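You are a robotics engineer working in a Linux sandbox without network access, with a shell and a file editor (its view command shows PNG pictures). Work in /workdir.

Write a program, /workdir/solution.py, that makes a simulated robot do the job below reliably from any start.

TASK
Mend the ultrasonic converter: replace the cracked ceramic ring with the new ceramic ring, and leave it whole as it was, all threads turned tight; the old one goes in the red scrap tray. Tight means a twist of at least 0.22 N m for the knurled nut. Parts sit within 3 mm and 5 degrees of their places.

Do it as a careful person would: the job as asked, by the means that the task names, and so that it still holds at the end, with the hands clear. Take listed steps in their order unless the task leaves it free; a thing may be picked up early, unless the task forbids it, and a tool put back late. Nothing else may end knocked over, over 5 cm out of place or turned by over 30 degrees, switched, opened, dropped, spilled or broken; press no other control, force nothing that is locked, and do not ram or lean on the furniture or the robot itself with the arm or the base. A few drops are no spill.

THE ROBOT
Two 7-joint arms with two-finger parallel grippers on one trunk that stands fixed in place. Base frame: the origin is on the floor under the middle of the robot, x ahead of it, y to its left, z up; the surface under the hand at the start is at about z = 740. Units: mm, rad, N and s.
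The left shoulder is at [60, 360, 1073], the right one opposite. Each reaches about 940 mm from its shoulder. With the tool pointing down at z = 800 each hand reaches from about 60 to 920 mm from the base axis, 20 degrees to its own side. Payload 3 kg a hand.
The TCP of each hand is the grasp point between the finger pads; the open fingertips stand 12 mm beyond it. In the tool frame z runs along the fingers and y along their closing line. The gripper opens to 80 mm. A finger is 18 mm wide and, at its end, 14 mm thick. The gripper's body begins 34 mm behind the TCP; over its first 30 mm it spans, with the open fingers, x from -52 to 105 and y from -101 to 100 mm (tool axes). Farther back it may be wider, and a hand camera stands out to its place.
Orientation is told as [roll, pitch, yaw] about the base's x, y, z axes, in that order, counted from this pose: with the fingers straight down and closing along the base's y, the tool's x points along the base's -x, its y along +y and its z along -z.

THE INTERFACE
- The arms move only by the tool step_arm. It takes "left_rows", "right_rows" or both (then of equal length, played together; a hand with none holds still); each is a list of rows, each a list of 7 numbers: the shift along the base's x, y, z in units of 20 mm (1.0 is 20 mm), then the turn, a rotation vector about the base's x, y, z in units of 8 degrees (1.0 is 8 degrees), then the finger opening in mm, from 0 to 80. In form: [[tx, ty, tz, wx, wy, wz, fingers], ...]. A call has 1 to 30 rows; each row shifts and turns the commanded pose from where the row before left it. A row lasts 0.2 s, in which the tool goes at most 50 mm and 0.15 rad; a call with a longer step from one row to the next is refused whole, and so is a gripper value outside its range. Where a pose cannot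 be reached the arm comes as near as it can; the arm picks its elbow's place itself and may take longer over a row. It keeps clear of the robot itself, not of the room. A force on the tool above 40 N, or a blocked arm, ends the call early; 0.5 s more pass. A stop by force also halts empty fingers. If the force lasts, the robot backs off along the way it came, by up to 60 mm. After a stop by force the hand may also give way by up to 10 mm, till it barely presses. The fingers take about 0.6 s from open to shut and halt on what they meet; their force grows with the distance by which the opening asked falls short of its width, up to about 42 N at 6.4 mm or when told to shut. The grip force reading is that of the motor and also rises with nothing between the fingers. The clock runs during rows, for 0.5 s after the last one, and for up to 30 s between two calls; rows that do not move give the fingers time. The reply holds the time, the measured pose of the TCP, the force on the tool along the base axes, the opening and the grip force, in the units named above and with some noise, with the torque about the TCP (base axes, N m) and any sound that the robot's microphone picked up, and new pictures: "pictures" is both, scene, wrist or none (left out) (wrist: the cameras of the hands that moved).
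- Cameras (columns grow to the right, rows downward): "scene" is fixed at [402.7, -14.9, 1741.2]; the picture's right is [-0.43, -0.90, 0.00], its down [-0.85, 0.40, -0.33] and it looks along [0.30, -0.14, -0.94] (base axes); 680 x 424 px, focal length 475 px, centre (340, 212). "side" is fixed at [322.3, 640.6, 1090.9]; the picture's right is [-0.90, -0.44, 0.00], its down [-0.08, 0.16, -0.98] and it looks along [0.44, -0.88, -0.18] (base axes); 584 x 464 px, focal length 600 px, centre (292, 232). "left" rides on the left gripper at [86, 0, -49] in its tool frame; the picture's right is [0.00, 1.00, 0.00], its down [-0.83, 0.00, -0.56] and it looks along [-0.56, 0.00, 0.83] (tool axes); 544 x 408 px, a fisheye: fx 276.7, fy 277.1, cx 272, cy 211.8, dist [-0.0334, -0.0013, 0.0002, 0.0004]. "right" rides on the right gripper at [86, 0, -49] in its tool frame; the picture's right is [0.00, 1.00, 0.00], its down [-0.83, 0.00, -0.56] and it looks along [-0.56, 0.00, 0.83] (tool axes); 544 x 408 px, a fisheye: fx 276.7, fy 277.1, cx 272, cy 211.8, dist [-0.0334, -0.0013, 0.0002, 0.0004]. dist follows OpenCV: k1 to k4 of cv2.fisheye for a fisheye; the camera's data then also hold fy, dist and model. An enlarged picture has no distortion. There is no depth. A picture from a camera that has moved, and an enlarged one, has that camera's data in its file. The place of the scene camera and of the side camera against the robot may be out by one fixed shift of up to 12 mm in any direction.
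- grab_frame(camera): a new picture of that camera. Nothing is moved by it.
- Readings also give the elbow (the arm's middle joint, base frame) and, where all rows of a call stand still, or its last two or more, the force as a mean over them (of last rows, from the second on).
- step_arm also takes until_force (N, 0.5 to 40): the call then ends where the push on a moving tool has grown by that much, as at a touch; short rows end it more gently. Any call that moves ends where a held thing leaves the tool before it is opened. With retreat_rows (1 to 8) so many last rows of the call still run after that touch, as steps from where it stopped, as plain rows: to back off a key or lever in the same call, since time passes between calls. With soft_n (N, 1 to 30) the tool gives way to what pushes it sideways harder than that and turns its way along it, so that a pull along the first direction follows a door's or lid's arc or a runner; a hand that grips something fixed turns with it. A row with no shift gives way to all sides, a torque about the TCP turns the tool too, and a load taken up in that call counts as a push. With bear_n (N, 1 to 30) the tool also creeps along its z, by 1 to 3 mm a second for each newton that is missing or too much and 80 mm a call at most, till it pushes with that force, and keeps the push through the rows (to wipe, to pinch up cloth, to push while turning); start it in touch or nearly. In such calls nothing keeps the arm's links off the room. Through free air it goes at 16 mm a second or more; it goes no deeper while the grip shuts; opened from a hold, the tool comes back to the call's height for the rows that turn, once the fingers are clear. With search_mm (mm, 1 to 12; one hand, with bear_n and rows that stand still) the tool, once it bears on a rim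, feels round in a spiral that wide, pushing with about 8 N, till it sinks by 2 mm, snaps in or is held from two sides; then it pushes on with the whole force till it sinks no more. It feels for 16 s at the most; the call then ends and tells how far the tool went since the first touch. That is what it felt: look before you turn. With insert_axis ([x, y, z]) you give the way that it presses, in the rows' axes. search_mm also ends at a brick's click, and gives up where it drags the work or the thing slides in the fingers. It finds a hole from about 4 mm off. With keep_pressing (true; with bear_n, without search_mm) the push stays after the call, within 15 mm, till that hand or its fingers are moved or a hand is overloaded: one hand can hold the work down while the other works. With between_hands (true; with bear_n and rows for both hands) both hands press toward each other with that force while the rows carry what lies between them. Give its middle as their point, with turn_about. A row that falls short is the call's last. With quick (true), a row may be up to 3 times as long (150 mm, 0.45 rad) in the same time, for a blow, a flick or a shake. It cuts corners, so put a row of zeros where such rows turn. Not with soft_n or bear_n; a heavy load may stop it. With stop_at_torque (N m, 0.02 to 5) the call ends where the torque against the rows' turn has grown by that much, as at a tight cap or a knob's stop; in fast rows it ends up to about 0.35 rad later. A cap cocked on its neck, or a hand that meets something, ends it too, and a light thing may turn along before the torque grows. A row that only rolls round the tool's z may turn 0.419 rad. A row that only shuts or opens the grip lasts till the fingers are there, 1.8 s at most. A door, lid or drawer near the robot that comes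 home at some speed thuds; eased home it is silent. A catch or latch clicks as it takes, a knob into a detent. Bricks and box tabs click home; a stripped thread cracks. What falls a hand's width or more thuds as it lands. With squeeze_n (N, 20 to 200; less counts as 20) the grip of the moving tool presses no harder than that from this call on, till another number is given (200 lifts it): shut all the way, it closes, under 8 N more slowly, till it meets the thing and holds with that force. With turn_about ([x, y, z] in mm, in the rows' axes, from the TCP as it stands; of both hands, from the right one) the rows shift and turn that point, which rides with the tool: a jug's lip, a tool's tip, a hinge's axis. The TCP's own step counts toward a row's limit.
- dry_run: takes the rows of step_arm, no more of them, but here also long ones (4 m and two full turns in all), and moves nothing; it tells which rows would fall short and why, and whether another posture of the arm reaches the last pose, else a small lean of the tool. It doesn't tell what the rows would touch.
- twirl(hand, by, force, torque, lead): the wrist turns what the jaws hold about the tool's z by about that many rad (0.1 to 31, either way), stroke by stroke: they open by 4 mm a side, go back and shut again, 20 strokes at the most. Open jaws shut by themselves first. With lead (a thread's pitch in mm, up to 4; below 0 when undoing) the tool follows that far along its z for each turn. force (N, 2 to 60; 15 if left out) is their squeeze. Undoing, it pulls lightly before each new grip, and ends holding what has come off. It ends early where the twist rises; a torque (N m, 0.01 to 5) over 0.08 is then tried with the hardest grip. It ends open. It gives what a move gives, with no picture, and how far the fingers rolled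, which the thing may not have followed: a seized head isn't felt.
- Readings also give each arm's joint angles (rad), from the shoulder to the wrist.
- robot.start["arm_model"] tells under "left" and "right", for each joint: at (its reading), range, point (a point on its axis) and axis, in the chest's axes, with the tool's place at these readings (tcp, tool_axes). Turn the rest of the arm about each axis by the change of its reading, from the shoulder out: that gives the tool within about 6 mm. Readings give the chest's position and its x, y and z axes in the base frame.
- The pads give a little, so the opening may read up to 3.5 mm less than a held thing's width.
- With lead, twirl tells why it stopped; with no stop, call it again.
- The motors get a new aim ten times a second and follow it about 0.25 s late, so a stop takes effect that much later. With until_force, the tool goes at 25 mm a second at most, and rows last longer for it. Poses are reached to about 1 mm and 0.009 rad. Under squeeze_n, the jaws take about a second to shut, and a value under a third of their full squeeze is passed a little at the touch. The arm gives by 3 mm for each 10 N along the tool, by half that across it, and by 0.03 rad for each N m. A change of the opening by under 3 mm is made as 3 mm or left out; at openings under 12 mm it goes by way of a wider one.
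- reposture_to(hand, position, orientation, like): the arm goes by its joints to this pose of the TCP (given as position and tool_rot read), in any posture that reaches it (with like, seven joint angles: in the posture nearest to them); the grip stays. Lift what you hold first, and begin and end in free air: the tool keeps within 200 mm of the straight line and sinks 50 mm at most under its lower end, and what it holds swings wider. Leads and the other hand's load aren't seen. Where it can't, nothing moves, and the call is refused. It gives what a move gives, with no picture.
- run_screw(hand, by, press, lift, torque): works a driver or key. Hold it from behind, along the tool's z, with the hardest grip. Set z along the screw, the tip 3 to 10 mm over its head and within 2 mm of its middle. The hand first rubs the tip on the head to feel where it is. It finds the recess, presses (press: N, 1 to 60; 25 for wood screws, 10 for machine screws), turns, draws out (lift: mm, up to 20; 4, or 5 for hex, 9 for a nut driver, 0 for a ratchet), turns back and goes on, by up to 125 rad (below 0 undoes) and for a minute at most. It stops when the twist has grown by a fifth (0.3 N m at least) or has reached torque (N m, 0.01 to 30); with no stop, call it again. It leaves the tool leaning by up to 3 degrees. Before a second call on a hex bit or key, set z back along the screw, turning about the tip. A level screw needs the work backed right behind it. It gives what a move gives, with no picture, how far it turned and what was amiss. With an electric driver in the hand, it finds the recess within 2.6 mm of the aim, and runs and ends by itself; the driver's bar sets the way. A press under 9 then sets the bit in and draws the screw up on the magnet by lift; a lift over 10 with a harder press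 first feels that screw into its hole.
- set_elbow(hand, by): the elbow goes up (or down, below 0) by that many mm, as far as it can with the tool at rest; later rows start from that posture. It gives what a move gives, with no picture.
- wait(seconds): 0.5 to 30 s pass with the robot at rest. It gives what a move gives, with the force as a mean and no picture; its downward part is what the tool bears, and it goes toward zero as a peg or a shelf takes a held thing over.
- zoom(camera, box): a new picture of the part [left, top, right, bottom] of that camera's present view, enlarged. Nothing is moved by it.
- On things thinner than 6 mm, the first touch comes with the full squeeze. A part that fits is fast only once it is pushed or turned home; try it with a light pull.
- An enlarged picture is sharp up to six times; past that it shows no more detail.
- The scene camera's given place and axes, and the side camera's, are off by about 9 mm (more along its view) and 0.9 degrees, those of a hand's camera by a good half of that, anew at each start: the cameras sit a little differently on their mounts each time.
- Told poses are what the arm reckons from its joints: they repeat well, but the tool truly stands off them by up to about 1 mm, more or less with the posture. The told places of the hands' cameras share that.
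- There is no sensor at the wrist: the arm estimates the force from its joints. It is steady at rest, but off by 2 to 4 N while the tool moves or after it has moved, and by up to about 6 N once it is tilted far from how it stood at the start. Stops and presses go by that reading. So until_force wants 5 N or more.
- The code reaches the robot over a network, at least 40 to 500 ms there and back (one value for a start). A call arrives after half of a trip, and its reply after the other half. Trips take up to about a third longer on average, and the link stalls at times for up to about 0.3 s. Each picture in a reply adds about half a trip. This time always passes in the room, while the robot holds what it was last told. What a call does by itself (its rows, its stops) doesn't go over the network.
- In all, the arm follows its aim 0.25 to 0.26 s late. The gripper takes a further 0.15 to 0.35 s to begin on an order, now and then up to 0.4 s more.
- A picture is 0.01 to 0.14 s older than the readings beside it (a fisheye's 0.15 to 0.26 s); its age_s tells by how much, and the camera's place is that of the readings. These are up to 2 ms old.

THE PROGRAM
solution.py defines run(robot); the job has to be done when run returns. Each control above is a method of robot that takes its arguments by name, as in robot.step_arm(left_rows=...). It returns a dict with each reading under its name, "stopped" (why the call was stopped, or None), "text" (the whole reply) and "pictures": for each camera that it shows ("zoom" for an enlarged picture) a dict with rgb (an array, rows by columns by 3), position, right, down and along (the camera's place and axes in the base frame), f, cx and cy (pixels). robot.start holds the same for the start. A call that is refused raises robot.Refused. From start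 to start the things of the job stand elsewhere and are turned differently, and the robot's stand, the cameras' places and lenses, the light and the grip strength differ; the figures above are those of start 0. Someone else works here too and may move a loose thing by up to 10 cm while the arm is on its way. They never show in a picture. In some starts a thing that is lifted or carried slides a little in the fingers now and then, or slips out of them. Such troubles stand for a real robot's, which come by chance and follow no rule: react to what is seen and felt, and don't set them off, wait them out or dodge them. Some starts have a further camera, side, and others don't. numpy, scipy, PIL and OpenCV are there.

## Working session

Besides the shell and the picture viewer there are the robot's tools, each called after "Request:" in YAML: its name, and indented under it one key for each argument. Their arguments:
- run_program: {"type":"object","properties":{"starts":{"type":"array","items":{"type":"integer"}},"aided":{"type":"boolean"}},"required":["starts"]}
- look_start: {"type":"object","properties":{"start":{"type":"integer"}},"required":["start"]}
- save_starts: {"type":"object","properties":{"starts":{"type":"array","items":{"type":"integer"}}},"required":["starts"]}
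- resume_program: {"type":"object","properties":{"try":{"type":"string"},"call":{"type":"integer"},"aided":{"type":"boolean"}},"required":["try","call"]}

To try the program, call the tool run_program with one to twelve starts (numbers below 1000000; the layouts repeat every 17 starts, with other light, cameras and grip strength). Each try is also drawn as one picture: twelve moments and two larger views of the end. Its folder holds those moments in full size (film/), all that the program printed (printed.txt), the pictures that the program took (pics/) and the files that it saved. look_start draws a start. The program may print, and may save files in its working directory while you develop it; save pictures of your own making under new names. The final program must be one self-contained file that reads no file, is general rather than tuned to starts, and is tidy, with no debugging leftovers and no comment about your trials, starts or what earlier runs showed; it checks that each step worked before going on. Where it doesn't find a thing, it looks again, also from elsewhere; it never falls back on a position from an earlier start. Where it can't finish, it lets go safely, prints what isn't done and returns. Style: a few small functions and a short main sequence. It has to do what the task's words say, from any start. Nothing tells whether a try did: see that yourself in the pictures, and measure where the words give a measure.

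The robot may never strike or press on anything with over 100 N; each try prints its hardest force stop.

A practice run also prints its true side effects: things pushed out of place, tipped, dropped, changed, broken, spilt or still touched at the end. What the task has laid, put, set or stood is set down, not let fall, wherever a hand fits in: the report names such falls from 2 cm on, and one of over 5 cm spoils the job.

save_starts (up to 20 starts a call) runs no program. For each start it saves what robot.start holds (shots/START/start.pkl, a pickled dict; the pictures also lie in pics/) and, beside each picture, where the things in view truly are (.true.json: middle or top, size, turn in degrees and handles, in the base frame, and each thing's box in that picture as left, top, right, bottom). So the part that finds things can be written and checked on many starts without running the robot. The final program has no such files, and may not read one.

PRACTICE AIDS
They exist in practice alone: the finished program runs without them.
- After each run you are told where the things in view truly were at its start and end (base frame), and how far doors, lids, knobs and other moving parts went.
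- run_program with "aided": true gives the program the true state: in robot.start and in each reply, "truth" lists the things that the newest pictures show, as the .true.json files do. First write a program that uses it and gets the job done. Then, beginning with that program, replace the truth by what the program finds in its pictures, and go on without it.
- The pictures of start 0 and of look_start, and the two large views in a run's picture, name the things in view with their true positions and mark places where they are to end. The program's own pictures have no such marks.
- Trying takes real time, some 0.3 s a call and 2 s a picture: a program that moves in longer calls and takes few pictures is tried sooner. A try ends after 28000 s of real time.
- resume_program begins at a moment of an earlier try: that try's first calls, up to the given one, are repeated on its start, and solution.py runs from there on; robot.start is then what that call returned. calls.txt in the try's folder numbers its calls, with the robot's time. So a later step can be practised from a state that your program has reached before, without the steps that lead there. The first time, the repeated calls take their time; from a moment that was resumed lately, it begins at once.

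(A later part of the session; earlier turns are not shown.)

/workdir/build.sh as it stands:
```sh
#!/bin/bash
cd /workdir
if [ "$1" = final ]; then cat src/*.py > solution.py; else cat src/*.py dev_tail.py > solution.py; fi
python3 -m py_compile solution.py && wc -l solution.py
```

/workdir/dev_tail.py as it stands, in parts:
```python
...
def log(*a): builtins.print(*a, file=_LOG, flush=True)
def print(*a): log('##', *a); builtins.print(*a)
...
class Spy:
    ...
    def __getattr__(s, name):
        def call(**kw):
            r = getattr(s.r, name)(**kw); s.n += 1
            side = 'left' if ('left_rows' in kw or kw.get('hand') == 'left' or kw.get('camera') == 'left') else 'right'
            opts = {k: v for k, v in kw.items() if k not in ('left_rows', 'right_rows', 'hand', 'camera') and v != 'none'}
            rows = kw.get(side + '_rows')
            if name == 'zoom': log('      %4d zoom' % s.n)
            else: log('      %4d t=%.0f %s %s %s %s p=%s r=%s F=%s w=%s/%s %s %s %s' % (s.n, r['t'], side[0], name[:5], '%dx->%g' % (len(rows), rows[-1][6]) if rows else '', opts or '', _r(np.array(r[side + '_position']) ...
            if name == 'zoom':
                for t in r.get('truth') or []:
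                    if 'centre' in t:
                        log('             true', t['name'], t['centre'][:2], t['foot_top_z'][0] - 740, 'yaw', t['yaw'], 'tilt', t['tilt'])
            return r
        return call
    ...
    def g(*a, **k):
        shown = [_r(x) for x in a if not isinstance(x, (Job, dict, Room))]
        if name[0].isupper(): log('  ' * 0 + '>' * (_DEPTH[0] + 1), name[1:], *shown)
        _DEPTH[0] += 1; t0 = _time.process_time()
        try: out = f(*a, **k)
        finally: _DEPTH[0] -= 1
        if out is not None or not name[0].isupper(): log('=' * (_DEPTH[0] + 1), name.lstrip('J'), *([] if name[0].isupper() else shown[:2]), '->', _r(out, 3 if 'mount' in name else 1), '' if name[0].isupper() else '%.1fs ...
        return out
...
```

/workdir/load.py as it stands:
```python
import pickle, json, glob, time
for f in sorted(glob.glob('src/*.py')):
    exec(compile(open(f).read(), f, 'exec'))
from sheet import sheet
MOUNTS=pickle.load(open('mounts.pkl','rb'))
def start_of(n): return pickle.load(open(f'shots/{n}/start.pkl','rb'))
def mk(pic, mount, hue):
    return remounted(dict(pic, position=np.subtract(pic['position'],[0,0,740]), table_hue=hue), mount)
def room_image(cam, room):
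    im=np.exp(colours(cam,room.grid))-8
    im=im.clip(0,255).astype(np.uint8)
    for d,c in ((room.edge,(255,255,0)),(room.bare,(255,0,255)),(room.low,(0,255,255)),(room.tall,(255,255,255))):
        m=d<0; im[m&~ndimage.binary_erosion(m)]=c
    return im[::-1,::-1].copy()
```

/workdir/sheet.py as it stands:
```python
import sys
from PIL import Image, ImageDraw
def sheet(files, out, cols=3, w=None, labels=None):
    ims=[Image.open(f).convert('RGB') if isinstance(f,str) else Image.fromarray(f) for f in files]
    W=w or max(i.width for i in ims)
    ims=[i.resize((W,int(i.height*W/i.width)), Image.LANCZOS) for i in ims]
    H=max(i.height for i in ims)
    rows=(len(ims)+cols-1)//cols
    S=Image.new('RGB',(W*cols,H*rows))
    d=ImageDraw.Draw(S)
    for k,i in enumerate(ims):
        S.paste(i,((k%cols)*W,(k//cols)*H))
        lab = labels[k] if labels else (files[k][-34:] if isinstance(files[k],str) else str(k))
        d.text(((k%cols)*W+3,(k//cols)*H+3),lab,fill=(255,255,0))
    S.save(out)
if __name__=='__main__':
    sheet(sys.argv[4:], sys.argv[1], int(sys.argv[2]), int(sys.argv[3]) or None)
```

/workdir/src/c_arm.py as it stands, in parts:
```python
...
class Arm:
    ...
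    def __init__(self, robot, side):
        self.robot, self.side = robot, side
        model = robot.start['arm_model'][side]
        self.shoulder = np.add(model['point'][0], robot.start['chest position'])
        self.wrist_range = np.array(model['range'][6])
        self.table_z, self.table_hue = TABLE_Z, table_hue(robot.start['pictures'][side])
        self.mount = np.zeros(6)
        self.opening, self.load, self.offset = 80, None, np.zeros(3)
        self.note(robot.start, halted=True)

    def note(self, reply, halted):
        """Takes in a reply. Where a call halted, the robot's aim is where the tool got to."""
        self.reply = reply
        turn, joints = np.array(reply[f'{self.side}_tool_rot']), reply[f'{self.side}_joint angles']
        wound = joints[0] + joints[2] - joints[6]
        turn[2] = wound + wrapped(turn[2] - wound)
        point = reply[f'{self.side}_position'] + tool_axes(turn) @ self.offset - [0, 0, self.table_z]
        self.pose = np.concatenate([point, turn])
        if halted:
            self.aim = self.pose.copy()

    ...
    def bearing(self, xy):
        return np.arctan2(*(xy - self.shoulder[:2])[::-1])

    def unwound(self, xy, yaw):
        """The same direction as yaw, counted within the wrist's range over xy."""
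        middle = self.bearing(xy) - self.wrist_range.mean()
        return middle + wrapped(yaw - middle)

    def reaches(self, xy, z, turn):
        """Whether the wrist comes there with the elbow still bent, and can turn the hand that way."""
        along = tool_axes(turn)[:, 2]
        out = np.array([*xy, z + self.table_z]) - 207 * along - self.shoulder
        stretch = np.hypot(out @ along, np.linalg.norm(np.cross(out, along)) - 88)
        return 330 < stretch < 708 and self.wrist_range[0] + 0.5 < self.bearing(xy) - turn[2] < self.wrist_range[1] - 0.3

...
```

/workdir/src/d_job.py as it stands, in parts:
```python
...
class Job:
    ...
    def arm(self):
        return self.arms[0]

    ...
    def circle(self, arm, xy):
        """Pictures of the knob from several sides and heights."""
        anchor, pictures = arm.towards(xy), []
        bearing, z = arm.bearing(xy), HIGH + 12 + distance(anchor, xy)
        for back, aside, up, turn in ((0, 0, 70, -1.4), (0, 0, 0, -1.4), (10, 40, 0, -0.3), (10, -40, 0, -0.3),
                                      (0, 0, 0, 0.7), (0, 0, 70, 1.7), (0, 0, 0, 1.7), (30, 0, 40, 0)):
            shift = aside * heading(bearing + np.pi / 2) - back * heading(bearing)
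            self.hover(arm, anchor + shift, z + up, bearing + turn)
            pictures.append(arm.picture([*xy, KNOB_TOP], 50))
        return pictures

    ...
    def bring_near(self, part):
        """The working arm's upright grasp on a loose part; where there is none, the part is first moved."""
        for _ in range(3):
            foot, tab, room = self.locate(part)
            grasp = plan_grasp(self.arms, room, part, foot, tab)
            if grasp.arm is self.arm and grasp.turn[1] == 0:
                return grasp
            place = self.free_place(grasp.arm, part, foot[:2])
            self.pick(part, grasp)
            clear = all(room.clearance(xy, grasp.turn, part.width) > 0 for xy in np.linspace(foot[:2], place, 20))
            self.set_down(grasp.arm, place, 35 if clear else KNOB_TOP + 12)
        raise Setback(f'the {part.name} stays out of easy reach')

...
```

```bash
cd /workdir && head -24 runs/021_start0/log.txt | cut -c1-260; python3 - <<'E'
exec(open('load.py').read())
for n in range(17):
    s=start_of(n); print(n,s['left_position'],s['right_position'],s['chest position'], s['arm_model']['left']['point'][0])
E
```

```text
> find_converter
== spot_cover (., ., ., .) -> [764.0, -64.0] 0.1s
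>> circle right [764.0, -64.0]
         1 t=2 l step_ 6x->80  p=[480.5, 361.1, 359.9] r=[-0.1, -0.2, -0.1] F=[-0.3, -0.2, -1.1] w=80.0/0.3   
         2 t=5 r step_ 12x->80  p=[764.7, -64.3, 272.4] r=[0.1, -0.1, -57.5] F=[1.4, 0.9, 0.0] w=80.0/0.2   
         3 t=6 r step_ 1x->80 {'pictures': 'wrist'} p=[764.6, -64.4, 272.8] r=[0.2, -0.1, -57.4] F=[0.3, 0.4, 0.1] w=80.0/0.1   
         4 zoom
             true ceramic ring [671.0, 67.0] 0.0 yaw -70.0 tilt 0
             true converter cover [770.0, -60.0] 72.0 yaw -90.0 tilt 0
             true scrap tray [710.0, -250.0] 0.0 yaw -90.0 tilt 0
             true leaflet [1066.0, -151.0] 0.0 yaw -87.0 tilt 0
         5 t=7 r step_ 3x->80  p=[764.5, -64.4, 202.8] r=[0.2, -0.1, -57.5] F=[0.8, 0.8, 1.1] w=80.0/0.2   
         6 t=8 r step_ 1x->80 {'pictures': 'wrist'} p=[764.4, -64.5, 202.7] r=[0.2, -0.1, -57.5] F=[1.0, 1.0, 1.0] w=80.0/0.0   
         7 zoom
             true ceramic ring [671.0, 67.0] 0.0 yaw -70.0 tilt 0
             true converter cover [770.0, -60.0] 72.0 yaw -90.0 tilt 0
             true scrap tray [710.0, -250.0] 0.0 yaw -90.0 tilt 0
             true leaflet [1066.0, -151.0] 0.0 yaw -87.0 tilt 0
         8 t=10 r step_ 8x->80  p=[739.4, -31.7, 202.6] r=[0.1, -0.1, 5.7] F=[1.1, 0.9, -0.8] w=80.0/0.0   
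         9 t=11 r step_ 1x->80 {'pictures': 'wrist'} p=[739.4, -31.6, 202.6] r=[0.1, -0.1, 5.7] F=[1.6, 0.8, -1.4] w=80.0/0.0   
        10 zoom
             true ceramic ring [671.0, 67.0] 0.0 yaw -70.0 tilt 0
             true converter cover [770.0, -60.0] 72.0 yaw -90.0 tilt 0
             true scrap tray [710.0, -250.0] 0.0 yaw -90.0 tilt 0
0 [491.9, 174.9, 1133.9] [548.3, -346.4, 1157.7] [-0.1, 0.1, 1073.0] [60.0, 360.0, 0.0]
1 [551.5, 243.9, 1153.0] [548.2, -294.5, 1099.9] [0.1, -0.1, 1073.1] [60.0, 360.0, 0.0]
2 [549.9, 215.0, 1156.8] [496.3, -264.9, 1171.9] [0.0, -0.1, 1073.1] [60.0, 360.0, 0.0]
3 [469.7, 233.5, 1092.6] [522.8, -243.5, 1130.2] [-0.1, 0.1, 1073.0] [60.0, 360.0, 0.0]
4 [533.4, 149.2, 1108.3] [417.1, -328.9, 1171.7] [0.0, 0.2, 1072.9] [60.0, 360.0, 0.0]
5 [583.4, 132.4, 1110.4] [460.2, -297.3, 1135.7] [-0.0, 0.0, 1073.0] [60.0, 360.0, 0.0]
6 [527.8, 205.7, 1169.3] [582.6, -293.0, 1128.2] [-0.0, 0.0, 1073.0] [60.0, 360.0, 0.0]
7 [498.3, 189.0, 1108.9] [572.3, -197.1, 1146.1] [-0.0, 0.0, 1073.0] [60.0, 360.0, 0.0]
8 [669.4, 142.1, 1182.4] [561.8, -336.8, 1116.3] [-0.1, -0.0, 1072.9] [60.0, 360.0, 0.0]
9 [643.9, 253.2, 1175.3] [563.6, -240.6, 1083.4] [-0.1, 0.1, 1072.9] [60.0, 360.0, 0.0]
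10 [608.4, 195.8, 1113.5] [572.8, -221.6, 1143.0] [-0.0, -0.1, 1073.1] [60.0, 360.0, 0.0]
11 [602.3, 133.3, 1131.7] [539.2, -252.2, 1152.5] [-0.0, -0.0, 1072.9] [60.0, 360.0, 0.0]
12 [593.1, 155.1, 1182.8] [498.2, -285.8, 1174.3] [-0.1, -0.1, 1072.8] [60.0, 360.0, 0.0]
13 [523.4, 218.0, 1103.3] [615.4, -275.9, 1165.8] [0.0, -0.1, 1073.0] [60.0, 360.0, 0.0]
14 [642.2, 245.7, 1101.5] [466.1, -280.0, 1086.7] [0.0, 0.0, 1073.1] [60.0, 360.0, 0.0]
15 [641.3, 169.6, 1109.7] [528.2, -225.4, 1153.3] [-0.1, 0.1, 1072.9] [60.0, 360.0, 0.0]
16 [584.2, 190.0, 1190.6] [509.9, -267.6, 1107.0] [-0.1, -0.1, 1073.2] [60.0, 360.0, 0.0]
```

```bash
cd /workdir && grep -v "true " runs/021_start0/log.txt | sed -n 24,70p | cut -c1-260
```

```text
        21 t=22 r step_ 1x->80 {'pictures': 'wrist'} p=[763.6, -64.8, 203.5] r=[-0.1, -0.2, 120.2] F=[1.6, 1.6, 0.7] w=80.0/0.1   
        22 zoom
        23 t=26 r step_ 13x->80  p=[736.4, -76.1, 243.3] r=[-0.1, -0.1, 22.6] F=[0.0, 0.8, 0.0] w=80.0/0.0   
        24 t=26 r step_ 1x->80 {'pictures': 'wrist'} p=[736.5, -76.2, 243.3] r=[-0.1, -0.1, 22.8] F=[0.5, 0.6, 0.2] w=80.0/0.0   
        25 zoom
== circle -> (., ., ., ., ., ., ., .) 
>> calibrate right (., ., ., ., ., ., ., .) [764.0, -64.0]
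=== fit_mount (., ., ., ., ., ., ., .) [764.0, -64.0] -> ([3.144, 0.513, 4.051, 0.007, 0.0, 0.004], [769.254, -61.119], 0.08) 0.3s
== calibrate -> [769.3, -61.1] 
>> touch_knob
        26 t=28 r step_ 3x->80  p=[769.8, -61.8, 201.5] r=[-0.1, 0.2, 0.0] F=[-0.9, -1.1, -0.1] w=80.0/0.0   
        27 t=29 r step_ 1x->0  p=[769.4, -61.6, 201.8] r=[0.1, 0.1, 0.2] F=[1.3, 0.8, 0.9] w=0.0/31.3   
        28 t=31 r step_ 6x->0 {'until_force': 8} p=[769.9, -61.7, 177.7] r=[0.1, 0.0, 0.1] F=[-1.8, -1.0, 4.7] w=0.0/31.9   
        29 t=32 r step_ 5x->0 {'until_force': 5} p=[769.9, -61.8, 177.8] r=[0.1, 0.1, 0.2] F=[0.5, 1.0, -1.2] w=0.0/31.0 stopped in row 3 (right hand): the force on the tool changed by as much as was asked; the commanded pose now l  
        30 t=34 r step_ 10x->0 {'until_force': 7} p=[769.8, -61.9, 177.8] r=[0.1, 0.1, 0.2] F=[-0.6, 1.2, -0.1] w=0.0/31.2 stopped in row 4 (right hand): the force on the tool changed by as much as was asked; the commanded pose now l  
        31 t=35 r step_ 1x->0  p=[769.6, -62.1, 189.8] r=[0.1, 0.1, 0.2] F=[-0.4, -0.2, -0.3] w=0.0/31.4   
== touch_knob -> -0.2 
>> calibrate right (., ., ., ., ., ., ., .) [764.0, -64.0]
=== fit_mount (., ., ., ., ., ., ., .) [764.0, -64.0] -> ([3.143, 0.402, 4.217, 0.007, 0.0, 0.004], [769.255, -61.118], 0.08) 0.3s
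== calibrate -> [769.3, -61.1] 
>> circle left [769.3, -61.1]
        32 t=38 r step_ 14x->0  p=[479.6, -360.7, 359.4] r=[0.0, -0.2, -0.2] F=[0.2, 1.4, -0.3] w=0.0/31.9   
        33 t=42 l step_ 14x->80  p=[720.3, -34.4, 326.3] r=[0.2, 0.2, -111.0] F=[1.4, -0.6, -1.4] w=80.0/0.1   
## Setback: the left hand fell short
        34 t=43 r step_ 1x->12  p=[479.6, -360.4, 359.6] r=[0.0, -0.2, -0.2] F=[0.3, -1.9, -0.7] w=12.0/0.0   
> find_converter
>> look_afresh
        35 t=49 l step_ 30x->80  p=[562.1, 224.9, 347.6] r=[-0.2, 0.3, 85.6] F=[-0.2, 1.3, -0.5] w=80.0/0.1   
        36 t=50 l step_ 2x->80  p=[560.7, 224.9, 347.7] r=[-0.1, 0.1, 85.7] F=[0.3, 1.4, -0.3] w=80.0/0.1   
## Setback: the left hand fell short
> find_converter
>> look_afresh
        37 t=51 l step_ 30x->80  p=[559.4, 224.5, 348.5] r=[-0.1, 0.1, 85.7] F=[0.2, 1.3, -0.6] w=80.0/0.1   
        38 t=52 l step_ 26x->80  p=[558.5, 224.9, 348.7] r=[0.4, -0.1, 85.1] F=[0.6, 1.4, -0.7] w=80.0/0.1   
## Setback: the left hand fell short
> find_converter
>> look_afresh
        39 t=53 l step_ 30x->80  p=[557.2, 224.5, 348.4] r=[0.5, 0.4, 85.2] F=[0.2, 1.2, -1.0] w=80.0/0.1   
        40 t=54 l step_ 26x->80  p=[557.3, 224.2, 349.6] r=[0.5, 0.4, 85.2] F=[-0.1, 0.9, -1.1] w=80.0/0.0   
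## Setback: the left hand fell short
> find_converter
>> look_afresh
        41 t=54 l step_ 30x->80  p=[555.9, 223.9, 349.6] r=[0.5, 0.4, 85.2] F=[-0.2, 0.9, -1.1] w=80.0/0.1   
        42 t=55 l step_ 26x->80  p=[555.1, 224.5, 349.8] r=[0.5, 0.4, 84.6] F=[-0.5, 0.6, -1.3] w=80.0/0.0   
## Setback: the left hand fell short
> find_converter
>> look_afresh
```

```bash
cd /workdir && python3 - <<'E'
exec(open('load.py').read())
s=start_of(0); print(s['arm_model']['left'])
E
```

```text
{'at': [0.22585, -0.28047, 0.16284, 2.20906, 0.04712, 1.20777, 0.3653], 'range': [[-2.86234, 2.86234], [-1.72788, 1.72788], [-2.86234, 2.86234], [0.10472, 3.03687], [-2.86234, 2.86234], [-0.57596, 3.12414], [-3.64774, 2.07694]], 'point': [[60.0, 360.0, 0.0], [60.0, 360.0, 0.0], [-25.3, 379.6, 303.7], [48.0, 349.0, 326.2], [409.3, 206.6, 267.7], [409.3, 206.6, 267.7], [491.7, 175.1, 160.9]], 'axis': [[0.0, 0.0, -1.0], [0.2239, 0.9746, 0.0], [0.2698, -0.062, -0.9609], [0.3727, 0.9269, 0.0449], [-0.8738, 0.3343, 0.3531], [0.3576, 0.9339, 0.0008], [-0.0024, 0.0001, 1.0]], 'slides': [False, False, False, False, False, False, False], 'tcp': [492.0, 175.1, 60.9], 'tool_axes': [[-1.0, 0.0004, -0.0024], [0.0004, 1.0, -0.0001], [0.0024, -0.0001, -1.0]]}
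```

```bash
cd /workdir && python3 - <<'E'
p='src/c_arm.py'; s=open(p).read()
s=s.replace('''        self.wrist_range = np.array(model['range'][6])
''','''        self.sense = round(model['axis'][0][2])     # the arms are mirror images
        self.yaw_range = np.sort(-self.sense * np.array(model['range'][6]))     # counted from the arm's bearing
''')
s=s.replace("wound = joints[0] + joints[2] - joints[6]","wound = self.sense * (joints[0] + joints[2] - joints[6])")
s=s.replace("middle = self.bearing(xy) - self.wrist_range.mean()","middle = self.bearing(xy) + self.yaw_range.mean()")
s=s.replace("self.wrist_range[0] + 0.5 < self.bearing(xy) - turn[2] < self.wrist_range[1] - 0.3","self.yaw_range[0] + 0.4 < turn[2] - self.bearing(xy) < self.yaw_range[1] - 0.4")
open(p,'w').write(s)
p='src/d_job.py'; s=open(p).read()
s=s.replace("z + up, bearing + turn)","z + up, bearing + arm.sense * turn)")
open(p,'w').write(s)
p='dev_tail.py'; s=open(p).read()
s=s.replace("    return g\n","    g.__name__ = f.__name__\n    return g\n")
s=s.replace('''                for t in r.get('truth') or []:
                    if 'centre' in t:
                        log('             true', t['name'], t['centre'][:2], t['foot_top_z'][0] - 740, 'yaw', t['yaw'], 'tilt', t['tilt'])
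''','''                ts = ['%s %g,%g z%g y%g%s' % (t['name'].replace('ceramic ', '').split()[-1 if 'crack' not in t['name'] else 0], *t['centre'][:2], t['foot_top_z'][0] - 740, t['yaw'], ' TILT %g' % t['tilt'] if t['tilt'] else '') for t in r.get('truth') or [] if 'centre' in t and t['name'] != 'leaflet']
                if ts: log('           true', ' | '.join(ts))
''')
open(p,'w').write(s)
E
./build.sh
```

```text
944 solution.py
```

Request:
run_program:
  starts: [0,4]
  aided: true

```text
start 0: the program ran to its end; ended at 898 s after 437 calls; force stops 0; side effects: none; picture: runs/022_start0/film.png
truly, at the start (base frame, mm): ceramic ring middle [671.0, 67.0, 744.0], turned -70.0 degrees; converter cover middle [770.0, -60.0, 859.0], turned -90.0 degrees; red scrap tray top [710.0, -250.0, 744.0], turned -90.0 degrees
truly, at the end (base frame, mm): ceramic ring middle [671.0, 67.0, 744.0], turned -70.0 degrees; copper electrode middle [609.0, -300.0, 749.0], turned -179.0 degrees; ceramic ring middle [831.0, -351.0, 744.0], turned -90.0 degrees; steel back block middle [609.0, 110.0, 749.0], turned -90.0 degrees; knurled nut middle [611.0, -220.0, 747.0], turned 85.0 degrees; converter cover middle [610.0, -59.0, 787.0], turned -90.0 degrees; cracked ceramic ring middle [707.0, -251.0, 748.0], turned -90.0 degrees; red scrap tray top [710.0, -250.0, 744.0], turned -90.0 degrees; scrap tray middle [710.0, -250.0, 755.0], turned -90.0 degrees
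Setback: the electrode came up with the upper ring
Setback: the lower ring is nowhere to be seen
Setback: the lower ring is nowhere to be seen
Setback: the lower ring is nowhere to be seen
Setback: the right hand fell short
Setback: the lower ring is nowhere to be seen
Setback: the lower ring is nowhere to be seen
Not done: the job got no further than "scrap lower ring".

start 4: the program ran to its end; ended at 344 s after 240 calls; force stops 0; side effects: none; picture: runs/022_start4/film.png
truly, at the start (base frame, mm): ceramic ring middle [819.0, -30.0, 744.0], turned -139.0 degrees; converter cover middle [770.0, -160.0, 859.0], turned -90.0 degrees; red scrap tray top [710.0, -350.0, 744.0], turned -90.0 degrees
truly, at the end (base frame, mm): ceramic ring middle [819.0, -30.0, 744.0], turned -139.0 degrees; converter cover middle [770.0, -160.0, 859.0], turned -90.0 degrees; red scrap tray top [710.0, -350.0, 744.0], turned -90.0 degrees; scrap tray middle [710.0, -350.0, 755.0], turned -90.0 degrees
Setback: the left hand fell short
Setback: the left hand fell short
Setback: the left hand fell short
Setback: the left hand fell short
Setback: the left hand fell short
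Setback: the left hand fell short
Not done: the job got no further than "find converter".
```

```bash
cd /workdir; grep -v "^      .*step_\|zoom$" runs/022_start0/log.txt | cut -c1-240 | awk '!/true/ || prev ~ /^=/ || 1 {print} {prev=$0}' | sed -n 1,215p; grep -B4 "Setback" runs/022_start4/log.txt | head -12 | cut -c1-200
```

```text
> find_converter
== spot_cover (., ., ., .) -> [764.0, -64.0] 0.1s
>> circle right [764.0, -64.0]
           true ring 671,67 z0 y-70 | cover 770,-60 z72 y-90 | tray 710,-250 z0 y-90
           true ring 671,67 z0 y-70 | cover 770,-60 z72 y-90 | tray 710,-250 z0 y-90
           true ring 671,67 z0 y-70 | cover 770,-60 z72 y-90 | tray 710,-250 z0 y-90
           true ring 671,67 z0 y-70 | cover 770,-60 z72 y-90 | tray 710,-250 z0 y-90
           true ring 671,67 z0 y-70 | cover 770,-60 z72 y-90 | tray 710,-250 z0 y-90
           true ring 671,67 z0 y-70 | cover 770,-60 z72 y-90 | tray 710,-250 z0 y-90
           true ring 671,67 z0 y-70 | cover 770,-60 z72 y-90 | tray 710,-250 z0 y-90
           true ring 671,67 z0 y-70 | cover 770,-60 z72 y-90 | tray 710,-250 z0 y-90
== circle -> (., ., ., ., ., ., ., .) 
>> calibrate right (., ., ., ., ., ., ., .) [764.0, -64.0]
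=== fit_mount (., ., ., ., ., ., ., .) [764.0, -64.0] -> ([2.846, 0.175, 4.096, 0.005, 0.002, 0.004], [769.194, -61.15], 0.08) 0.2s
== calibrate -> [769.2, -61.1] 
>> touch_knob
== touch_knob -> -0.3 
>> calibrate right (., ., ., ., ., ., ., .) [764.0, -64.0]
=== fit_mount (., ., ., ., ., ., ., .) [764.0, -64.0] -> ([2.844, 0.01, 4.345, 0.005, 0.002, 0.004], [769.195, -61.149], 0.08) 0.3s
== calibrate -> [769.2, -61.1] 
>> circle left [769.2, -61.1]
           true ring 671,67 z0 y-70 | cover 770,-60 z72 y-90 | tray 710,-250 z0 y-90
           true ring 671,67 z0 y-70 | cover 770,-60 z72 y-90 | tray 710,-250 z0 y-90
           true ring 671,67 z0 y-70 | cover 770,-60 z72 y-90 | tray 710,-250 z0 y-90
           true ring 671,67 z0 y-70 | cover 770,-60 z72 y-90 | tray 710,-250 z0 y-90
           true ring 671,67 z0 y-70 | cover 770,-60 z72 y-90 | tray 710,-250 z0 y-90
           true ring 671,67 z0 y-70 | cover 770,-60 z72 y-90 | tray 710,-250 z0 y-90
           true ring 671,67 z0 y-70 | cover 770,-60 z72 y-90 | tray 710,-250 z0 y-90
           true ring 671,67 z0 y-70 | cover 770,-60 z72 y-90 | tray 710,-250 z0 y-90
== circle -> (., ., ., ., ., ., ., .) 
>> calibrate left (., ., ., ., ., ., ., .) [769.2, -61.1]
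=== fit_mount (., ., ., ., ., ., ., .) [769.2, -61.1] -> ([0.52, -2.113, -6.89, 0.011, 0.011, -0.002], [769.797, -60.22], 0.25) 0.2s
== calibrate -> [769.8, -60.2] 
> find_spare
>> bring_near new ring
>>> locate new ring
==== spot_parts new ring -> ([670.3, 65.3]) 0.2s
           true ring 671,67 z0 y-70 | cover 770,-60 z72 y-90 | tray 710,-250 z0 y-90
==== fit_foot ((8, (19, 7.5))) [670.3, 65.3] -> (0.98, [670.7, 66.0, 0.0]) 0.1s
=== locate -> ([670.7, 66.0, 0.0], 0.0, .) 
=== plan_grasp (right, left) new ring -> Grasp(right [670.7, 66.0, 0.0] [670.7, 66.0, 14.5] [0.0, 0.0, -10.0]) 0.1s
== bring_near -> Grasp(right [670.7, 66.0, 0.0] [670.7, 66.0, 14.5] [0.0, 0.0, -10.0]) 
> is_the_cracked_one cover
= is_the_cracked_one -> False 
> put_aside cover
>> on_stud cover
           true ring 671,67 z0 y-70 | cover 770,-60 z72 y-90 | tray 710,-250 z0 y-90
=== fit_foot ((78, (28, 10)), (94, (10, 6))) [769.2, -61.1] -> (0.59, [767.6, -61.0, 73.0]) 1.1s
== on_stud -> (., [767.6, -61.0, 73.0]) 
>> free_place right cover [769.2, -61.1]
== free_place -> [609.2, -61.1] 
>> take_off cover [767.6, -61.0, 73.0]
>>> reach_for cover Grasp(right [769.2, -61.1, 72.0] [769.2, -61.1, 163.5] [0.0, 0.0, 0.0])
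>> set_down right [609.2, -61.1]
>> locate cover
=== spot_parts cover -> ([608.3, -60.0]) 0.4s
           true ring 671,67 z0 y-70 | electrode 767,-60 z96 y180 | ring 770,-60 z98 y-90 | block 770,-60 z106 y-90 | nut 770,-60 z124 y-90 | cover 610,-59 z0 y-90 | cracked 770,-60 z88 y-90 | tray 710,-250 z0 y-90
=== fit_foot ((78, (28, 10)), (94, (10, 6))) [608.3, -60.0] -> (0.75, [608.7, -59.9, 0.0]) 0.2s
== locate -> ([608.7, -59.9, 0.0], 0.0, .) 
> is_the_cracked_one nut
= is_the_cracked_one -> False 
> put_aside nut
>> on_stud nut
           true ring 671,67 z0 y-70 | electrode 767,-60 z96 y180 | ring 770,-60 z98 y-90 | block 770,-60 z106 y-90 | nut 770,-60 z124 y-90 | cover 610,-59 z0 y-90 | cracked 770,-60 z88 y-90 | tray 710,-250 z0 y-90
=== fit_foot ((14, (15, 5.4))) [769.2, -61.1] -> (0.62, [768.2, -61.1, 125.0]) 0.2s
== on_stud -> (., [768.2, -61.1, 125.0]) 
== tab_angle (769.19, -61.15, 96) -> 3.14 0.2s
>> free_place right nut [769.2, -61.1]
== free_place -> [609.2, -221.1] 
>> take_off nut [768.2, -61.1, 125.0]
>>> reach_for nut Grasp(right [769.2, -61.1, 124.0] [769.2, -61.1, 139.5] [0.0, 0.0, 0.0])
>>> unscrew
        99 t=200 r twirl  {'by': -20, 'force': 60, 'torque': 1.0, 'lead': np.float64(-1.5)} p=[769.9, -60.3, 144.0] r=[-0.7, 0.1, -130.1] F=[0.1, 0.2, -0.7] w=45.1/0.0  -16.581 ['fingers rolled: -16.581']
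       100 t=266 r twirl  {'by': -20, 'force': 60, 'torque': 1.0, 'lead': np.float64(-1.5)} p=[769.6, -60.9, 147.9] r=[0.4, -0.1, -129.8] F=[0.3, 1.6, 0.4] w=45.0/0.0  -12.566 ['fingers rolled: -12.566']
       104 t=318 r twirl  {'by': -20, 'force': 60, 'torque': 1.0, 'lead': np.float64(-1.5)} p=[769.5, -61.0, 155.6] r=[-0.1, 0.4, -129.5] F=[0.3, -0.2, 0.1] w=29.0/42.3 it has come off its thread and is still held -9.425 ['fingers rolled: -
>> set_down right [609.2, -221.1]
>> locate nut
=== spot_parts nut -> ([608.8, -221.6], [646.8, 13.4], [729.8, -123.6]) 0.2s
           true ring 671,67 z0 y-70 | electrode 767,-60 z96 y-180 | ring 770,-60 z98 y-90 | block 770,-60 z106 y-90 | nut 611,-220 z0 y85 | cover 610,-59 z0 y-90 | cracked 770,-60 z88 y-90 | tray 710,-250 z0 y-90
=== fit_foot ((14, (15, 5.4))) [608.8, -221.6] -> (0.96, [609.5, -220.6, 0.0]) 0.1s
== locate -> ([609.5, -220.6, 0.0], 0.0, .) 
> is_the_cracked_one back block
= is_the_cracked_one -> False 
> put_aside back block
>> on_stud back block
           true ring 671,67 z0 y-70 | electrode 767,-60 z96 y-180 | ring 770,-60 z98 y-90 | block 770,-60 z106 y-90 | nut 611,-220 z0 y85 | cover 610,-59 z0 y-90 | cracked 770,-60 z88 y-90 | tray 710,-250 z0 y-90
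=== fit_foot ((18, (19, 7.5))) [769.2, -61.1] -> (0.72, [769.2, -61.1, 106.0]) 0.5s
== on_stud -> (., [769.2, -61.1, 106.0]) 
>> free_place right back block [769.2, -61.1]
== free_place -> [609.2, 108.9] 
>> take_off back block [769.2, -61.1, 106.0]
>>> reach_for back block Grasp(right [769.2, -61.1, 106.0] [769.2, -61.1, 123.0] [0.0, 0.0, 0.0])
>>> check_below back block
           true ring 671,67 z0 y-70 | electrode 767,-60 z96 y-180 | ring 770,-60 z98 y-90 | block 770,-60 z135 y-90 | nut 611,-220 z0 y85 | cover 610,-59 z0 y-90 | cracked 770,-60 z88 y-90 | tray 710,-250 z0 y-90
==== fit_foot ((8, (19, 7.5))) [769.2, -61.1] -> (0.53, [769.1, -61.3, 98.0]) 0.1s
>> set_down right [609.2, 108.9]
>> locate back block
=== spot_parts back block -> ([606.5, -213.3], [607.5, 108.7], [645.5, -134.3]) 0.2s
           true ring 671,67 z0 y-70 | electrode 767,-60 z96 y-180 | ring 770,-60 z98 y-90 | block 609,110 z0 y-90 | nut 611,-220 z0 y85 | cover 610,-59 z0 y-90 | cracked 770,-60 z88 y-90 | tray 710,-250 z0 y-90
=== fit_foot ((18, (19, 7.5))) [607.5, 108.7] -> (0.88, [608.6, 108.9, 0.0]) 0.1s
== locate -> ([608.6, 108.9, 0.0], 0.0, .) 
> is_the_cracked_one upper ring
>> on_stud upper ring
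           true ring 671,67 z0 y-70 | electrode 767,-60 z96 y-180 | ring 770,-60 z98 y-90 | block 609,110 z0 y-90 | nut 611,-220 z0 y85 | cover 610,-59 z0 y-90 | cracked 770,-60 z88 y-90 | tray 710,-250 z0 y-90
=== fit_foot ((8, (19, 7.5))) [769.2, -61.1] -> (0.68, [768.9, -61.1, 98.0]) 0.5s
== on_stud -> (., [768.9, -61.1, 98.0]) 
== is_cracked upper ring [768.9, -61.1, 98.0] -> False 0.0s
= is_the_cracked_one -> False 
> put_aside upper ring
>> on_stud upper ring
           true ring 671,67 z0 y-70 | electrode 767,-60 z96 y-180 | ring 770,-60 z98 y-90 | block 609,110 z0 y-90 | nut 611,-220 z0 y85 | cover 610,-59 z0 y-90 | cracked 770,-60 z88 y-90 | tray 710,-250 z0 y-90
=== fit_foot ((8, (19, 7.5))) [769.2, -61.1] -> (0.68, [769.0, -61.1, 98.0]) 0.5s
== on_stud -> (., [769.0, -61.1, 98.0]) 
>> free_place right upper ring [769.2, -61.1]
== free_place -> [609.2, -311.1] 
>> take_off upper ring [769.0, -61.1, 98.0]
>>> loosen
>>> reach_for upper ring Grasp(right [769.2, -61.1, 98.0] [769.2, -61.1, 112.5] [0.0, 0.0, 0.0])
>>> check_below upper ring
           true ring 671,67 z0 y-70 | electrode 768,-60 z132 y179 | ring 769,-60 z134 y-91 | block 609,110 z0 y-90 | nut 611,-220 z0 y85 | cover 610,-59 z0 y-90 | cracked 770,-60 z88 y-90 | tray 710,-250 z0 y-90
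==== fit_foot ((2, (19, 7.5))) [769.2, -61.1] -> (0.57, [768.3, -61.1, 95.0]) 0.1s
>>>> loosen
## Setback: the electrode came up with the upper ring
> put_aside upper ring
>> on_stud upper ring
           true ring 671,67 z0 y-70 | electrode 768,-60 z96 y180 | ring 769,-60 z98 y-90 | block 609,110 z0 y-90 | nut 611,-220 z0 y85 | cover 610,-59 z0 y-90 | cracked 770,-60 z88 y-90 | tray 710,-250 z0 y-90
=== fit_foot ((8, (19, 7.5))) [769.2, -61.1] -> (0.65, [768.1, -61.2, 98.0]) 0.5s
== on_stud -> (., [768.1, -61.2, 98.0]) 
>> free_place right upper ring [769.2, -61.1]
== free_place -> [829.2, -351.1] 
>> take_off upper ring [768.1, -61.2, 98.0]
>>> loosen
>>> reach_for upper ring Grasp(right [769.2, -61.1, 98.0] [769.2, -61.1, 112.5] [0.0, 0.0, 0.0])
>>> check_below upper ring
           true ring 671,67 z0 y-70 | electrode 768,-60 z96 y-180 | ring 770,-60 z134 y-90 | block 609,110 z0 y-90 | nut 611,-220 z0 y85 | cover 610,-59 z0 y-90 | cracked 770,-60 z88 y-90 | tray 710,-250 z0 y-90
==== fit_foot ((2, (19, 7.5))) [769.2, -61.1] -> (0.63, [768.9, -61.3, 97.0]) 0.1s
>> set_down right [829.2, -351.1]
>> locate upper ring
=== spot_parts upper ring -> ([829.4, -351.4]) 0.2s
           true ring 671,67 z0 y-70 | electrode 768,-60 z96 y-180 | ring 831,-351 z0 y-90 | nut 611,-220 z0 y85 | cover 610,-59 z0 y-90 | cracked 770,-60 z88 y-90 | tray 710,-250 z0 y-90
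=== fit_foot ((8, (19, 7.5))) [829.4, -351.4] -> (0.98, [829.7, -351.2, 0.0]) 0.1s
== locate -> ([829.7, -351.2, 0.0], 0.0, .) 
> is_the_cracked_one electrode
= is_the_cracked_one -> False 
> put_aside electrode
>> on_stud electrode
           true ring 671,67 z0 y-70 | electrode 768,-60 z96 y-180 | ring 831,-351 z0 y-90 | block 609,110 z0 y-90 | nut 611,-220 z0 y85 | cover 610,-59 z0 y-90 | cracked 770,-60 z88 y-90 | tray 710,-250 z0 y-90
=== fit_foot ((2, (19, 7.5))) [769.2, -61.1] -> (0.62, [769.9, -61.1, 96.0]) 0.5s
== on_stud -> (., [769.9, -61.1, 96.0]) 
>> free_place right electrode [769.2, -61.1]
== free_place -> [609.2, -301.1] 
>> take_off electrode [769.9, -61.1, 96.0]
=== tab_angle [769.2, -61.1, 96.0] -> 3.13 0.2s
>>> reach_for electrode Grasp(right [769.2, -61.1, 96.0] [745.5, -60.9, 113.0] [0.0, 0.0, -0.5])
>>> check_below electrode
           true ring 671,67 z0 y-70 | electrode 768,-60 z135 y-179 | ring 831,-351 z0 y-90 | block 609,110 z0 y-90 | nut 611,-220 z0 y85 | cover 610,-59 z0 y-90 | cracked 770,-60 z88 y-90 | tray 710,-250 z0 y-90
==== fit_foot ((8, (19, 7.5))) [769.2, -61.1] -> (0.63, [768.0, -61.2, 89.0]) 0.1s
>> set_down right [609.2, -301.1]
>> locate electrode
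=== spot_parts electrode -> ([609.4, -300.8]) 0.2s
           true ring 671,67 z0 y-70 | electrode 609,-300 z0 y-179 | ring 831,-351 z0 y-90 | block 609,110 z0 y-90 | nut 611,-220 z0 y85 | cover 610,-59 z0 y-90 | cracked 770,-60 z88 y-90 | tray 710,-250 z0 y-90
=== fit_foot ((2, (19, 7.5))) [609.4, -300.8] -> (0.91, [609.9, -300.2, 0.0]) 0.1s
=== tab_angle [609.9, -300.2, 0.0] -> 3.18 0.1s
== locate -> ([609.9, -300.2, 0.0], 3.18, .) 
> is_the_cracked_one lower ring
= is_the_cracked_one -> True 
> scrap lower ring
>> find_tray
=== spot_tray -> [705.9, -251.4] 0.0s
== find_tray -> ([705.9, -251.4], .) 
>> on_stud lower ring
           true ring 671,67 z0 y-70 | electrode 609,-300 z0 y-179 | ring 831,-351 z0 y-90 | block 609,110 z0 y-90 | nut 611,-220 z0 y85 | cover 610,-59 z0 y-90 | cracked 770,-60 z88 y-90 | tray 710,-250 z0 y-90
=== fit_foot ((8, (19, 7.5))) [769.2, -61.1] -> (0.61, [768.9, -61.1, 88.0]) 0.4s
== on_stud -> (., [768.9, -61.1, 88.0]) 
>> take_off lower ring [768.9, -61.1, 88.0]
>>> reach_for lower ring Grasp(right [769.2, -61.1, 88.0] [769.2, -61.1, 102.5] [0.0, 0.0, 0.0])
== spot_tray -> [706.8, -250.7] 0.0s
== spot_tray -> [706.8, -250.7] 0.0s
== plan_grasp (right) lower ring -> Grasp(right [705.9, -251.4, 4.0] [705.9, -251.4, 18.5] [0.0, 0.0, 0.0]) 0.0s
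>> set_down right [705.9, -251.4]
>> locate lower ring
=== spot_parts lower ring -> ([670.9, 65.6], [705.9, -252.4], [827.9, -352.4]) 0.2s
=== spot_parts lower ring -> ([670.4, 64.8], [705.4, -252.2], [828.4, -351.2]) 0.2s
=== spot_parts lower ring -> ([669.1, 66.1], [706.1, -251.9], [827.1, -350.9]) 0.2s
=== spot_parts lower ring -> ([705.2, -250.5], [828.2, -352.5]) 0.2s
=== spot_parts lower ring -> ([707.8, -251.1], [827.8, -352.1]) 0.2s
=== spot_parts lower ring -> ([705.4, -247.2], [829.4, -352.2]) 0.2s
=== spot_parts lower ring -> ([708.5, -246.6], [829.5, -351.6]) 0.2s
=== spot_parts lower ring -> ([670.7, 65.0], [708.7, -255.0]) 0.2s
=== spot_parts lower ring -> ([669.2, 64.8], [706.2, -255.2]) 0.2s
=== spot_parts lower ring -> ([672.3, 66.2]) 0.2s
=== spot_parts lower ring -> ([671.3, 68.0]) 0.2s
## Setback: the lower ring is nowhere to be seen
> scrap lower ring
>> find_tray
=== spot_tray -> [707.1, -251.2] 0.0s
== find_tray -> ([707.1, -251.2], .) 
>> on_stud lower ring
           true ring 671,67 z0 y-70 | electrode 609,-300 z0 y-179 | ring 831,-351 z0 y-90 | block 609,110 z0 y-90 | nut 611,-220 z0 y85 | cover 610,-59 z0 y-90 | cracked 707,-251 z4 y-90 | tray 710,-250 z0 y-90
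=== fit_foot ((8, (19, 7.5))) [769.2, -61.1] -> (0.21, [766.3, -61.7, 86.0]) 0.4s
== on_stud -> (., None) 
>> bring_near lower ring
>>> locate lower ring
==== spot_parts lower ring -> ([670.0, 65.0], [706.0, -252.0], [828.0, -352.0]) 0.2s
==== spot_parts lower ring -> ([670.8, 65.4], [704.8, -252.6], [827.8, -350.6]) 0.2s
==== spot_parts lower ring -> ([670.8, 65.0], [706.8, -253.0], [827.8, -352.0]) 0.2s
==== spot_parts lower ring -> ([705.4, -250.5], [828.4, -352.5]) 0.2s
==== spot_parts lower ring -> ([707.2, -250.7], [828.2, -352.7]) 0.2s
==== spot_parts lower ring -> ([705.0, -247.2], [829.0, -352.2]) 0.2s
==== spot_parts lower ring -> ([708.2, -247.4], [829.2, -352.4]) 0.2s
==== spot_parts lower ring -> ([671.0, 64.5], [709.0, -255.5]) 0.2s
==== spot_parts lower ring -> ([669.7, 64.7], [706.7, -255.3]) 0.2s
==== spot_parts lower ring -> ([672.0, 66.4]) 0.2s
==== spot_parts lower ring -> ([671.0, 67.4]) 0.2s
## Setback: the lower ring is nowhere to be seen
>> circle left [771.3, -159.8]
        32 t=38 r step_ 1x->0  p=[771.5, -158.9, 190.6] r=[0.0, 0.1, -0.2] F=[0.5, -2.1, -2.8] w=0.0/31.2   
        33 t=42 r step_ 12x->0  p=[478.6, -360.0, 361.3] r=[0.1, 0.0, -0.2] F=[-0.6, -1.4, -0.6] w=0.0/31.2   
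        34 t=46 l step_ 15x->80  p=[676.6, -83.6, 381.3] r=[0.2, 0.2, 43.2] F=[0.7, -0.4, 1.1] w=80.0/0.0   
## Setback: the left hand fell short
--
>> circle left [771.3, -159.8]
        73 t=98 r step_ 1x->0  p=[771.2, -160.4, 191.6] r=[-0.1, 0.2, 0.3] F=[-0.6, -3.1, 1.3] w=0.0/33.9   
        74 t=101 r step_ 12x->0  p=[479.7, -360.7, 361.6] r=[0.1, -0.4, -0.2] F=[-0.1, -0.8, 2.3] w=0.0/33.6   
        75 t=105 l step_ 15x->80  p=[676.8, -84.7, 381.3] r=[0.0, 0.0, 43.2] F=[0.1, 0.6, 0.7] w=80.0/0.1   
## Setback: the left hand fell short
--
```

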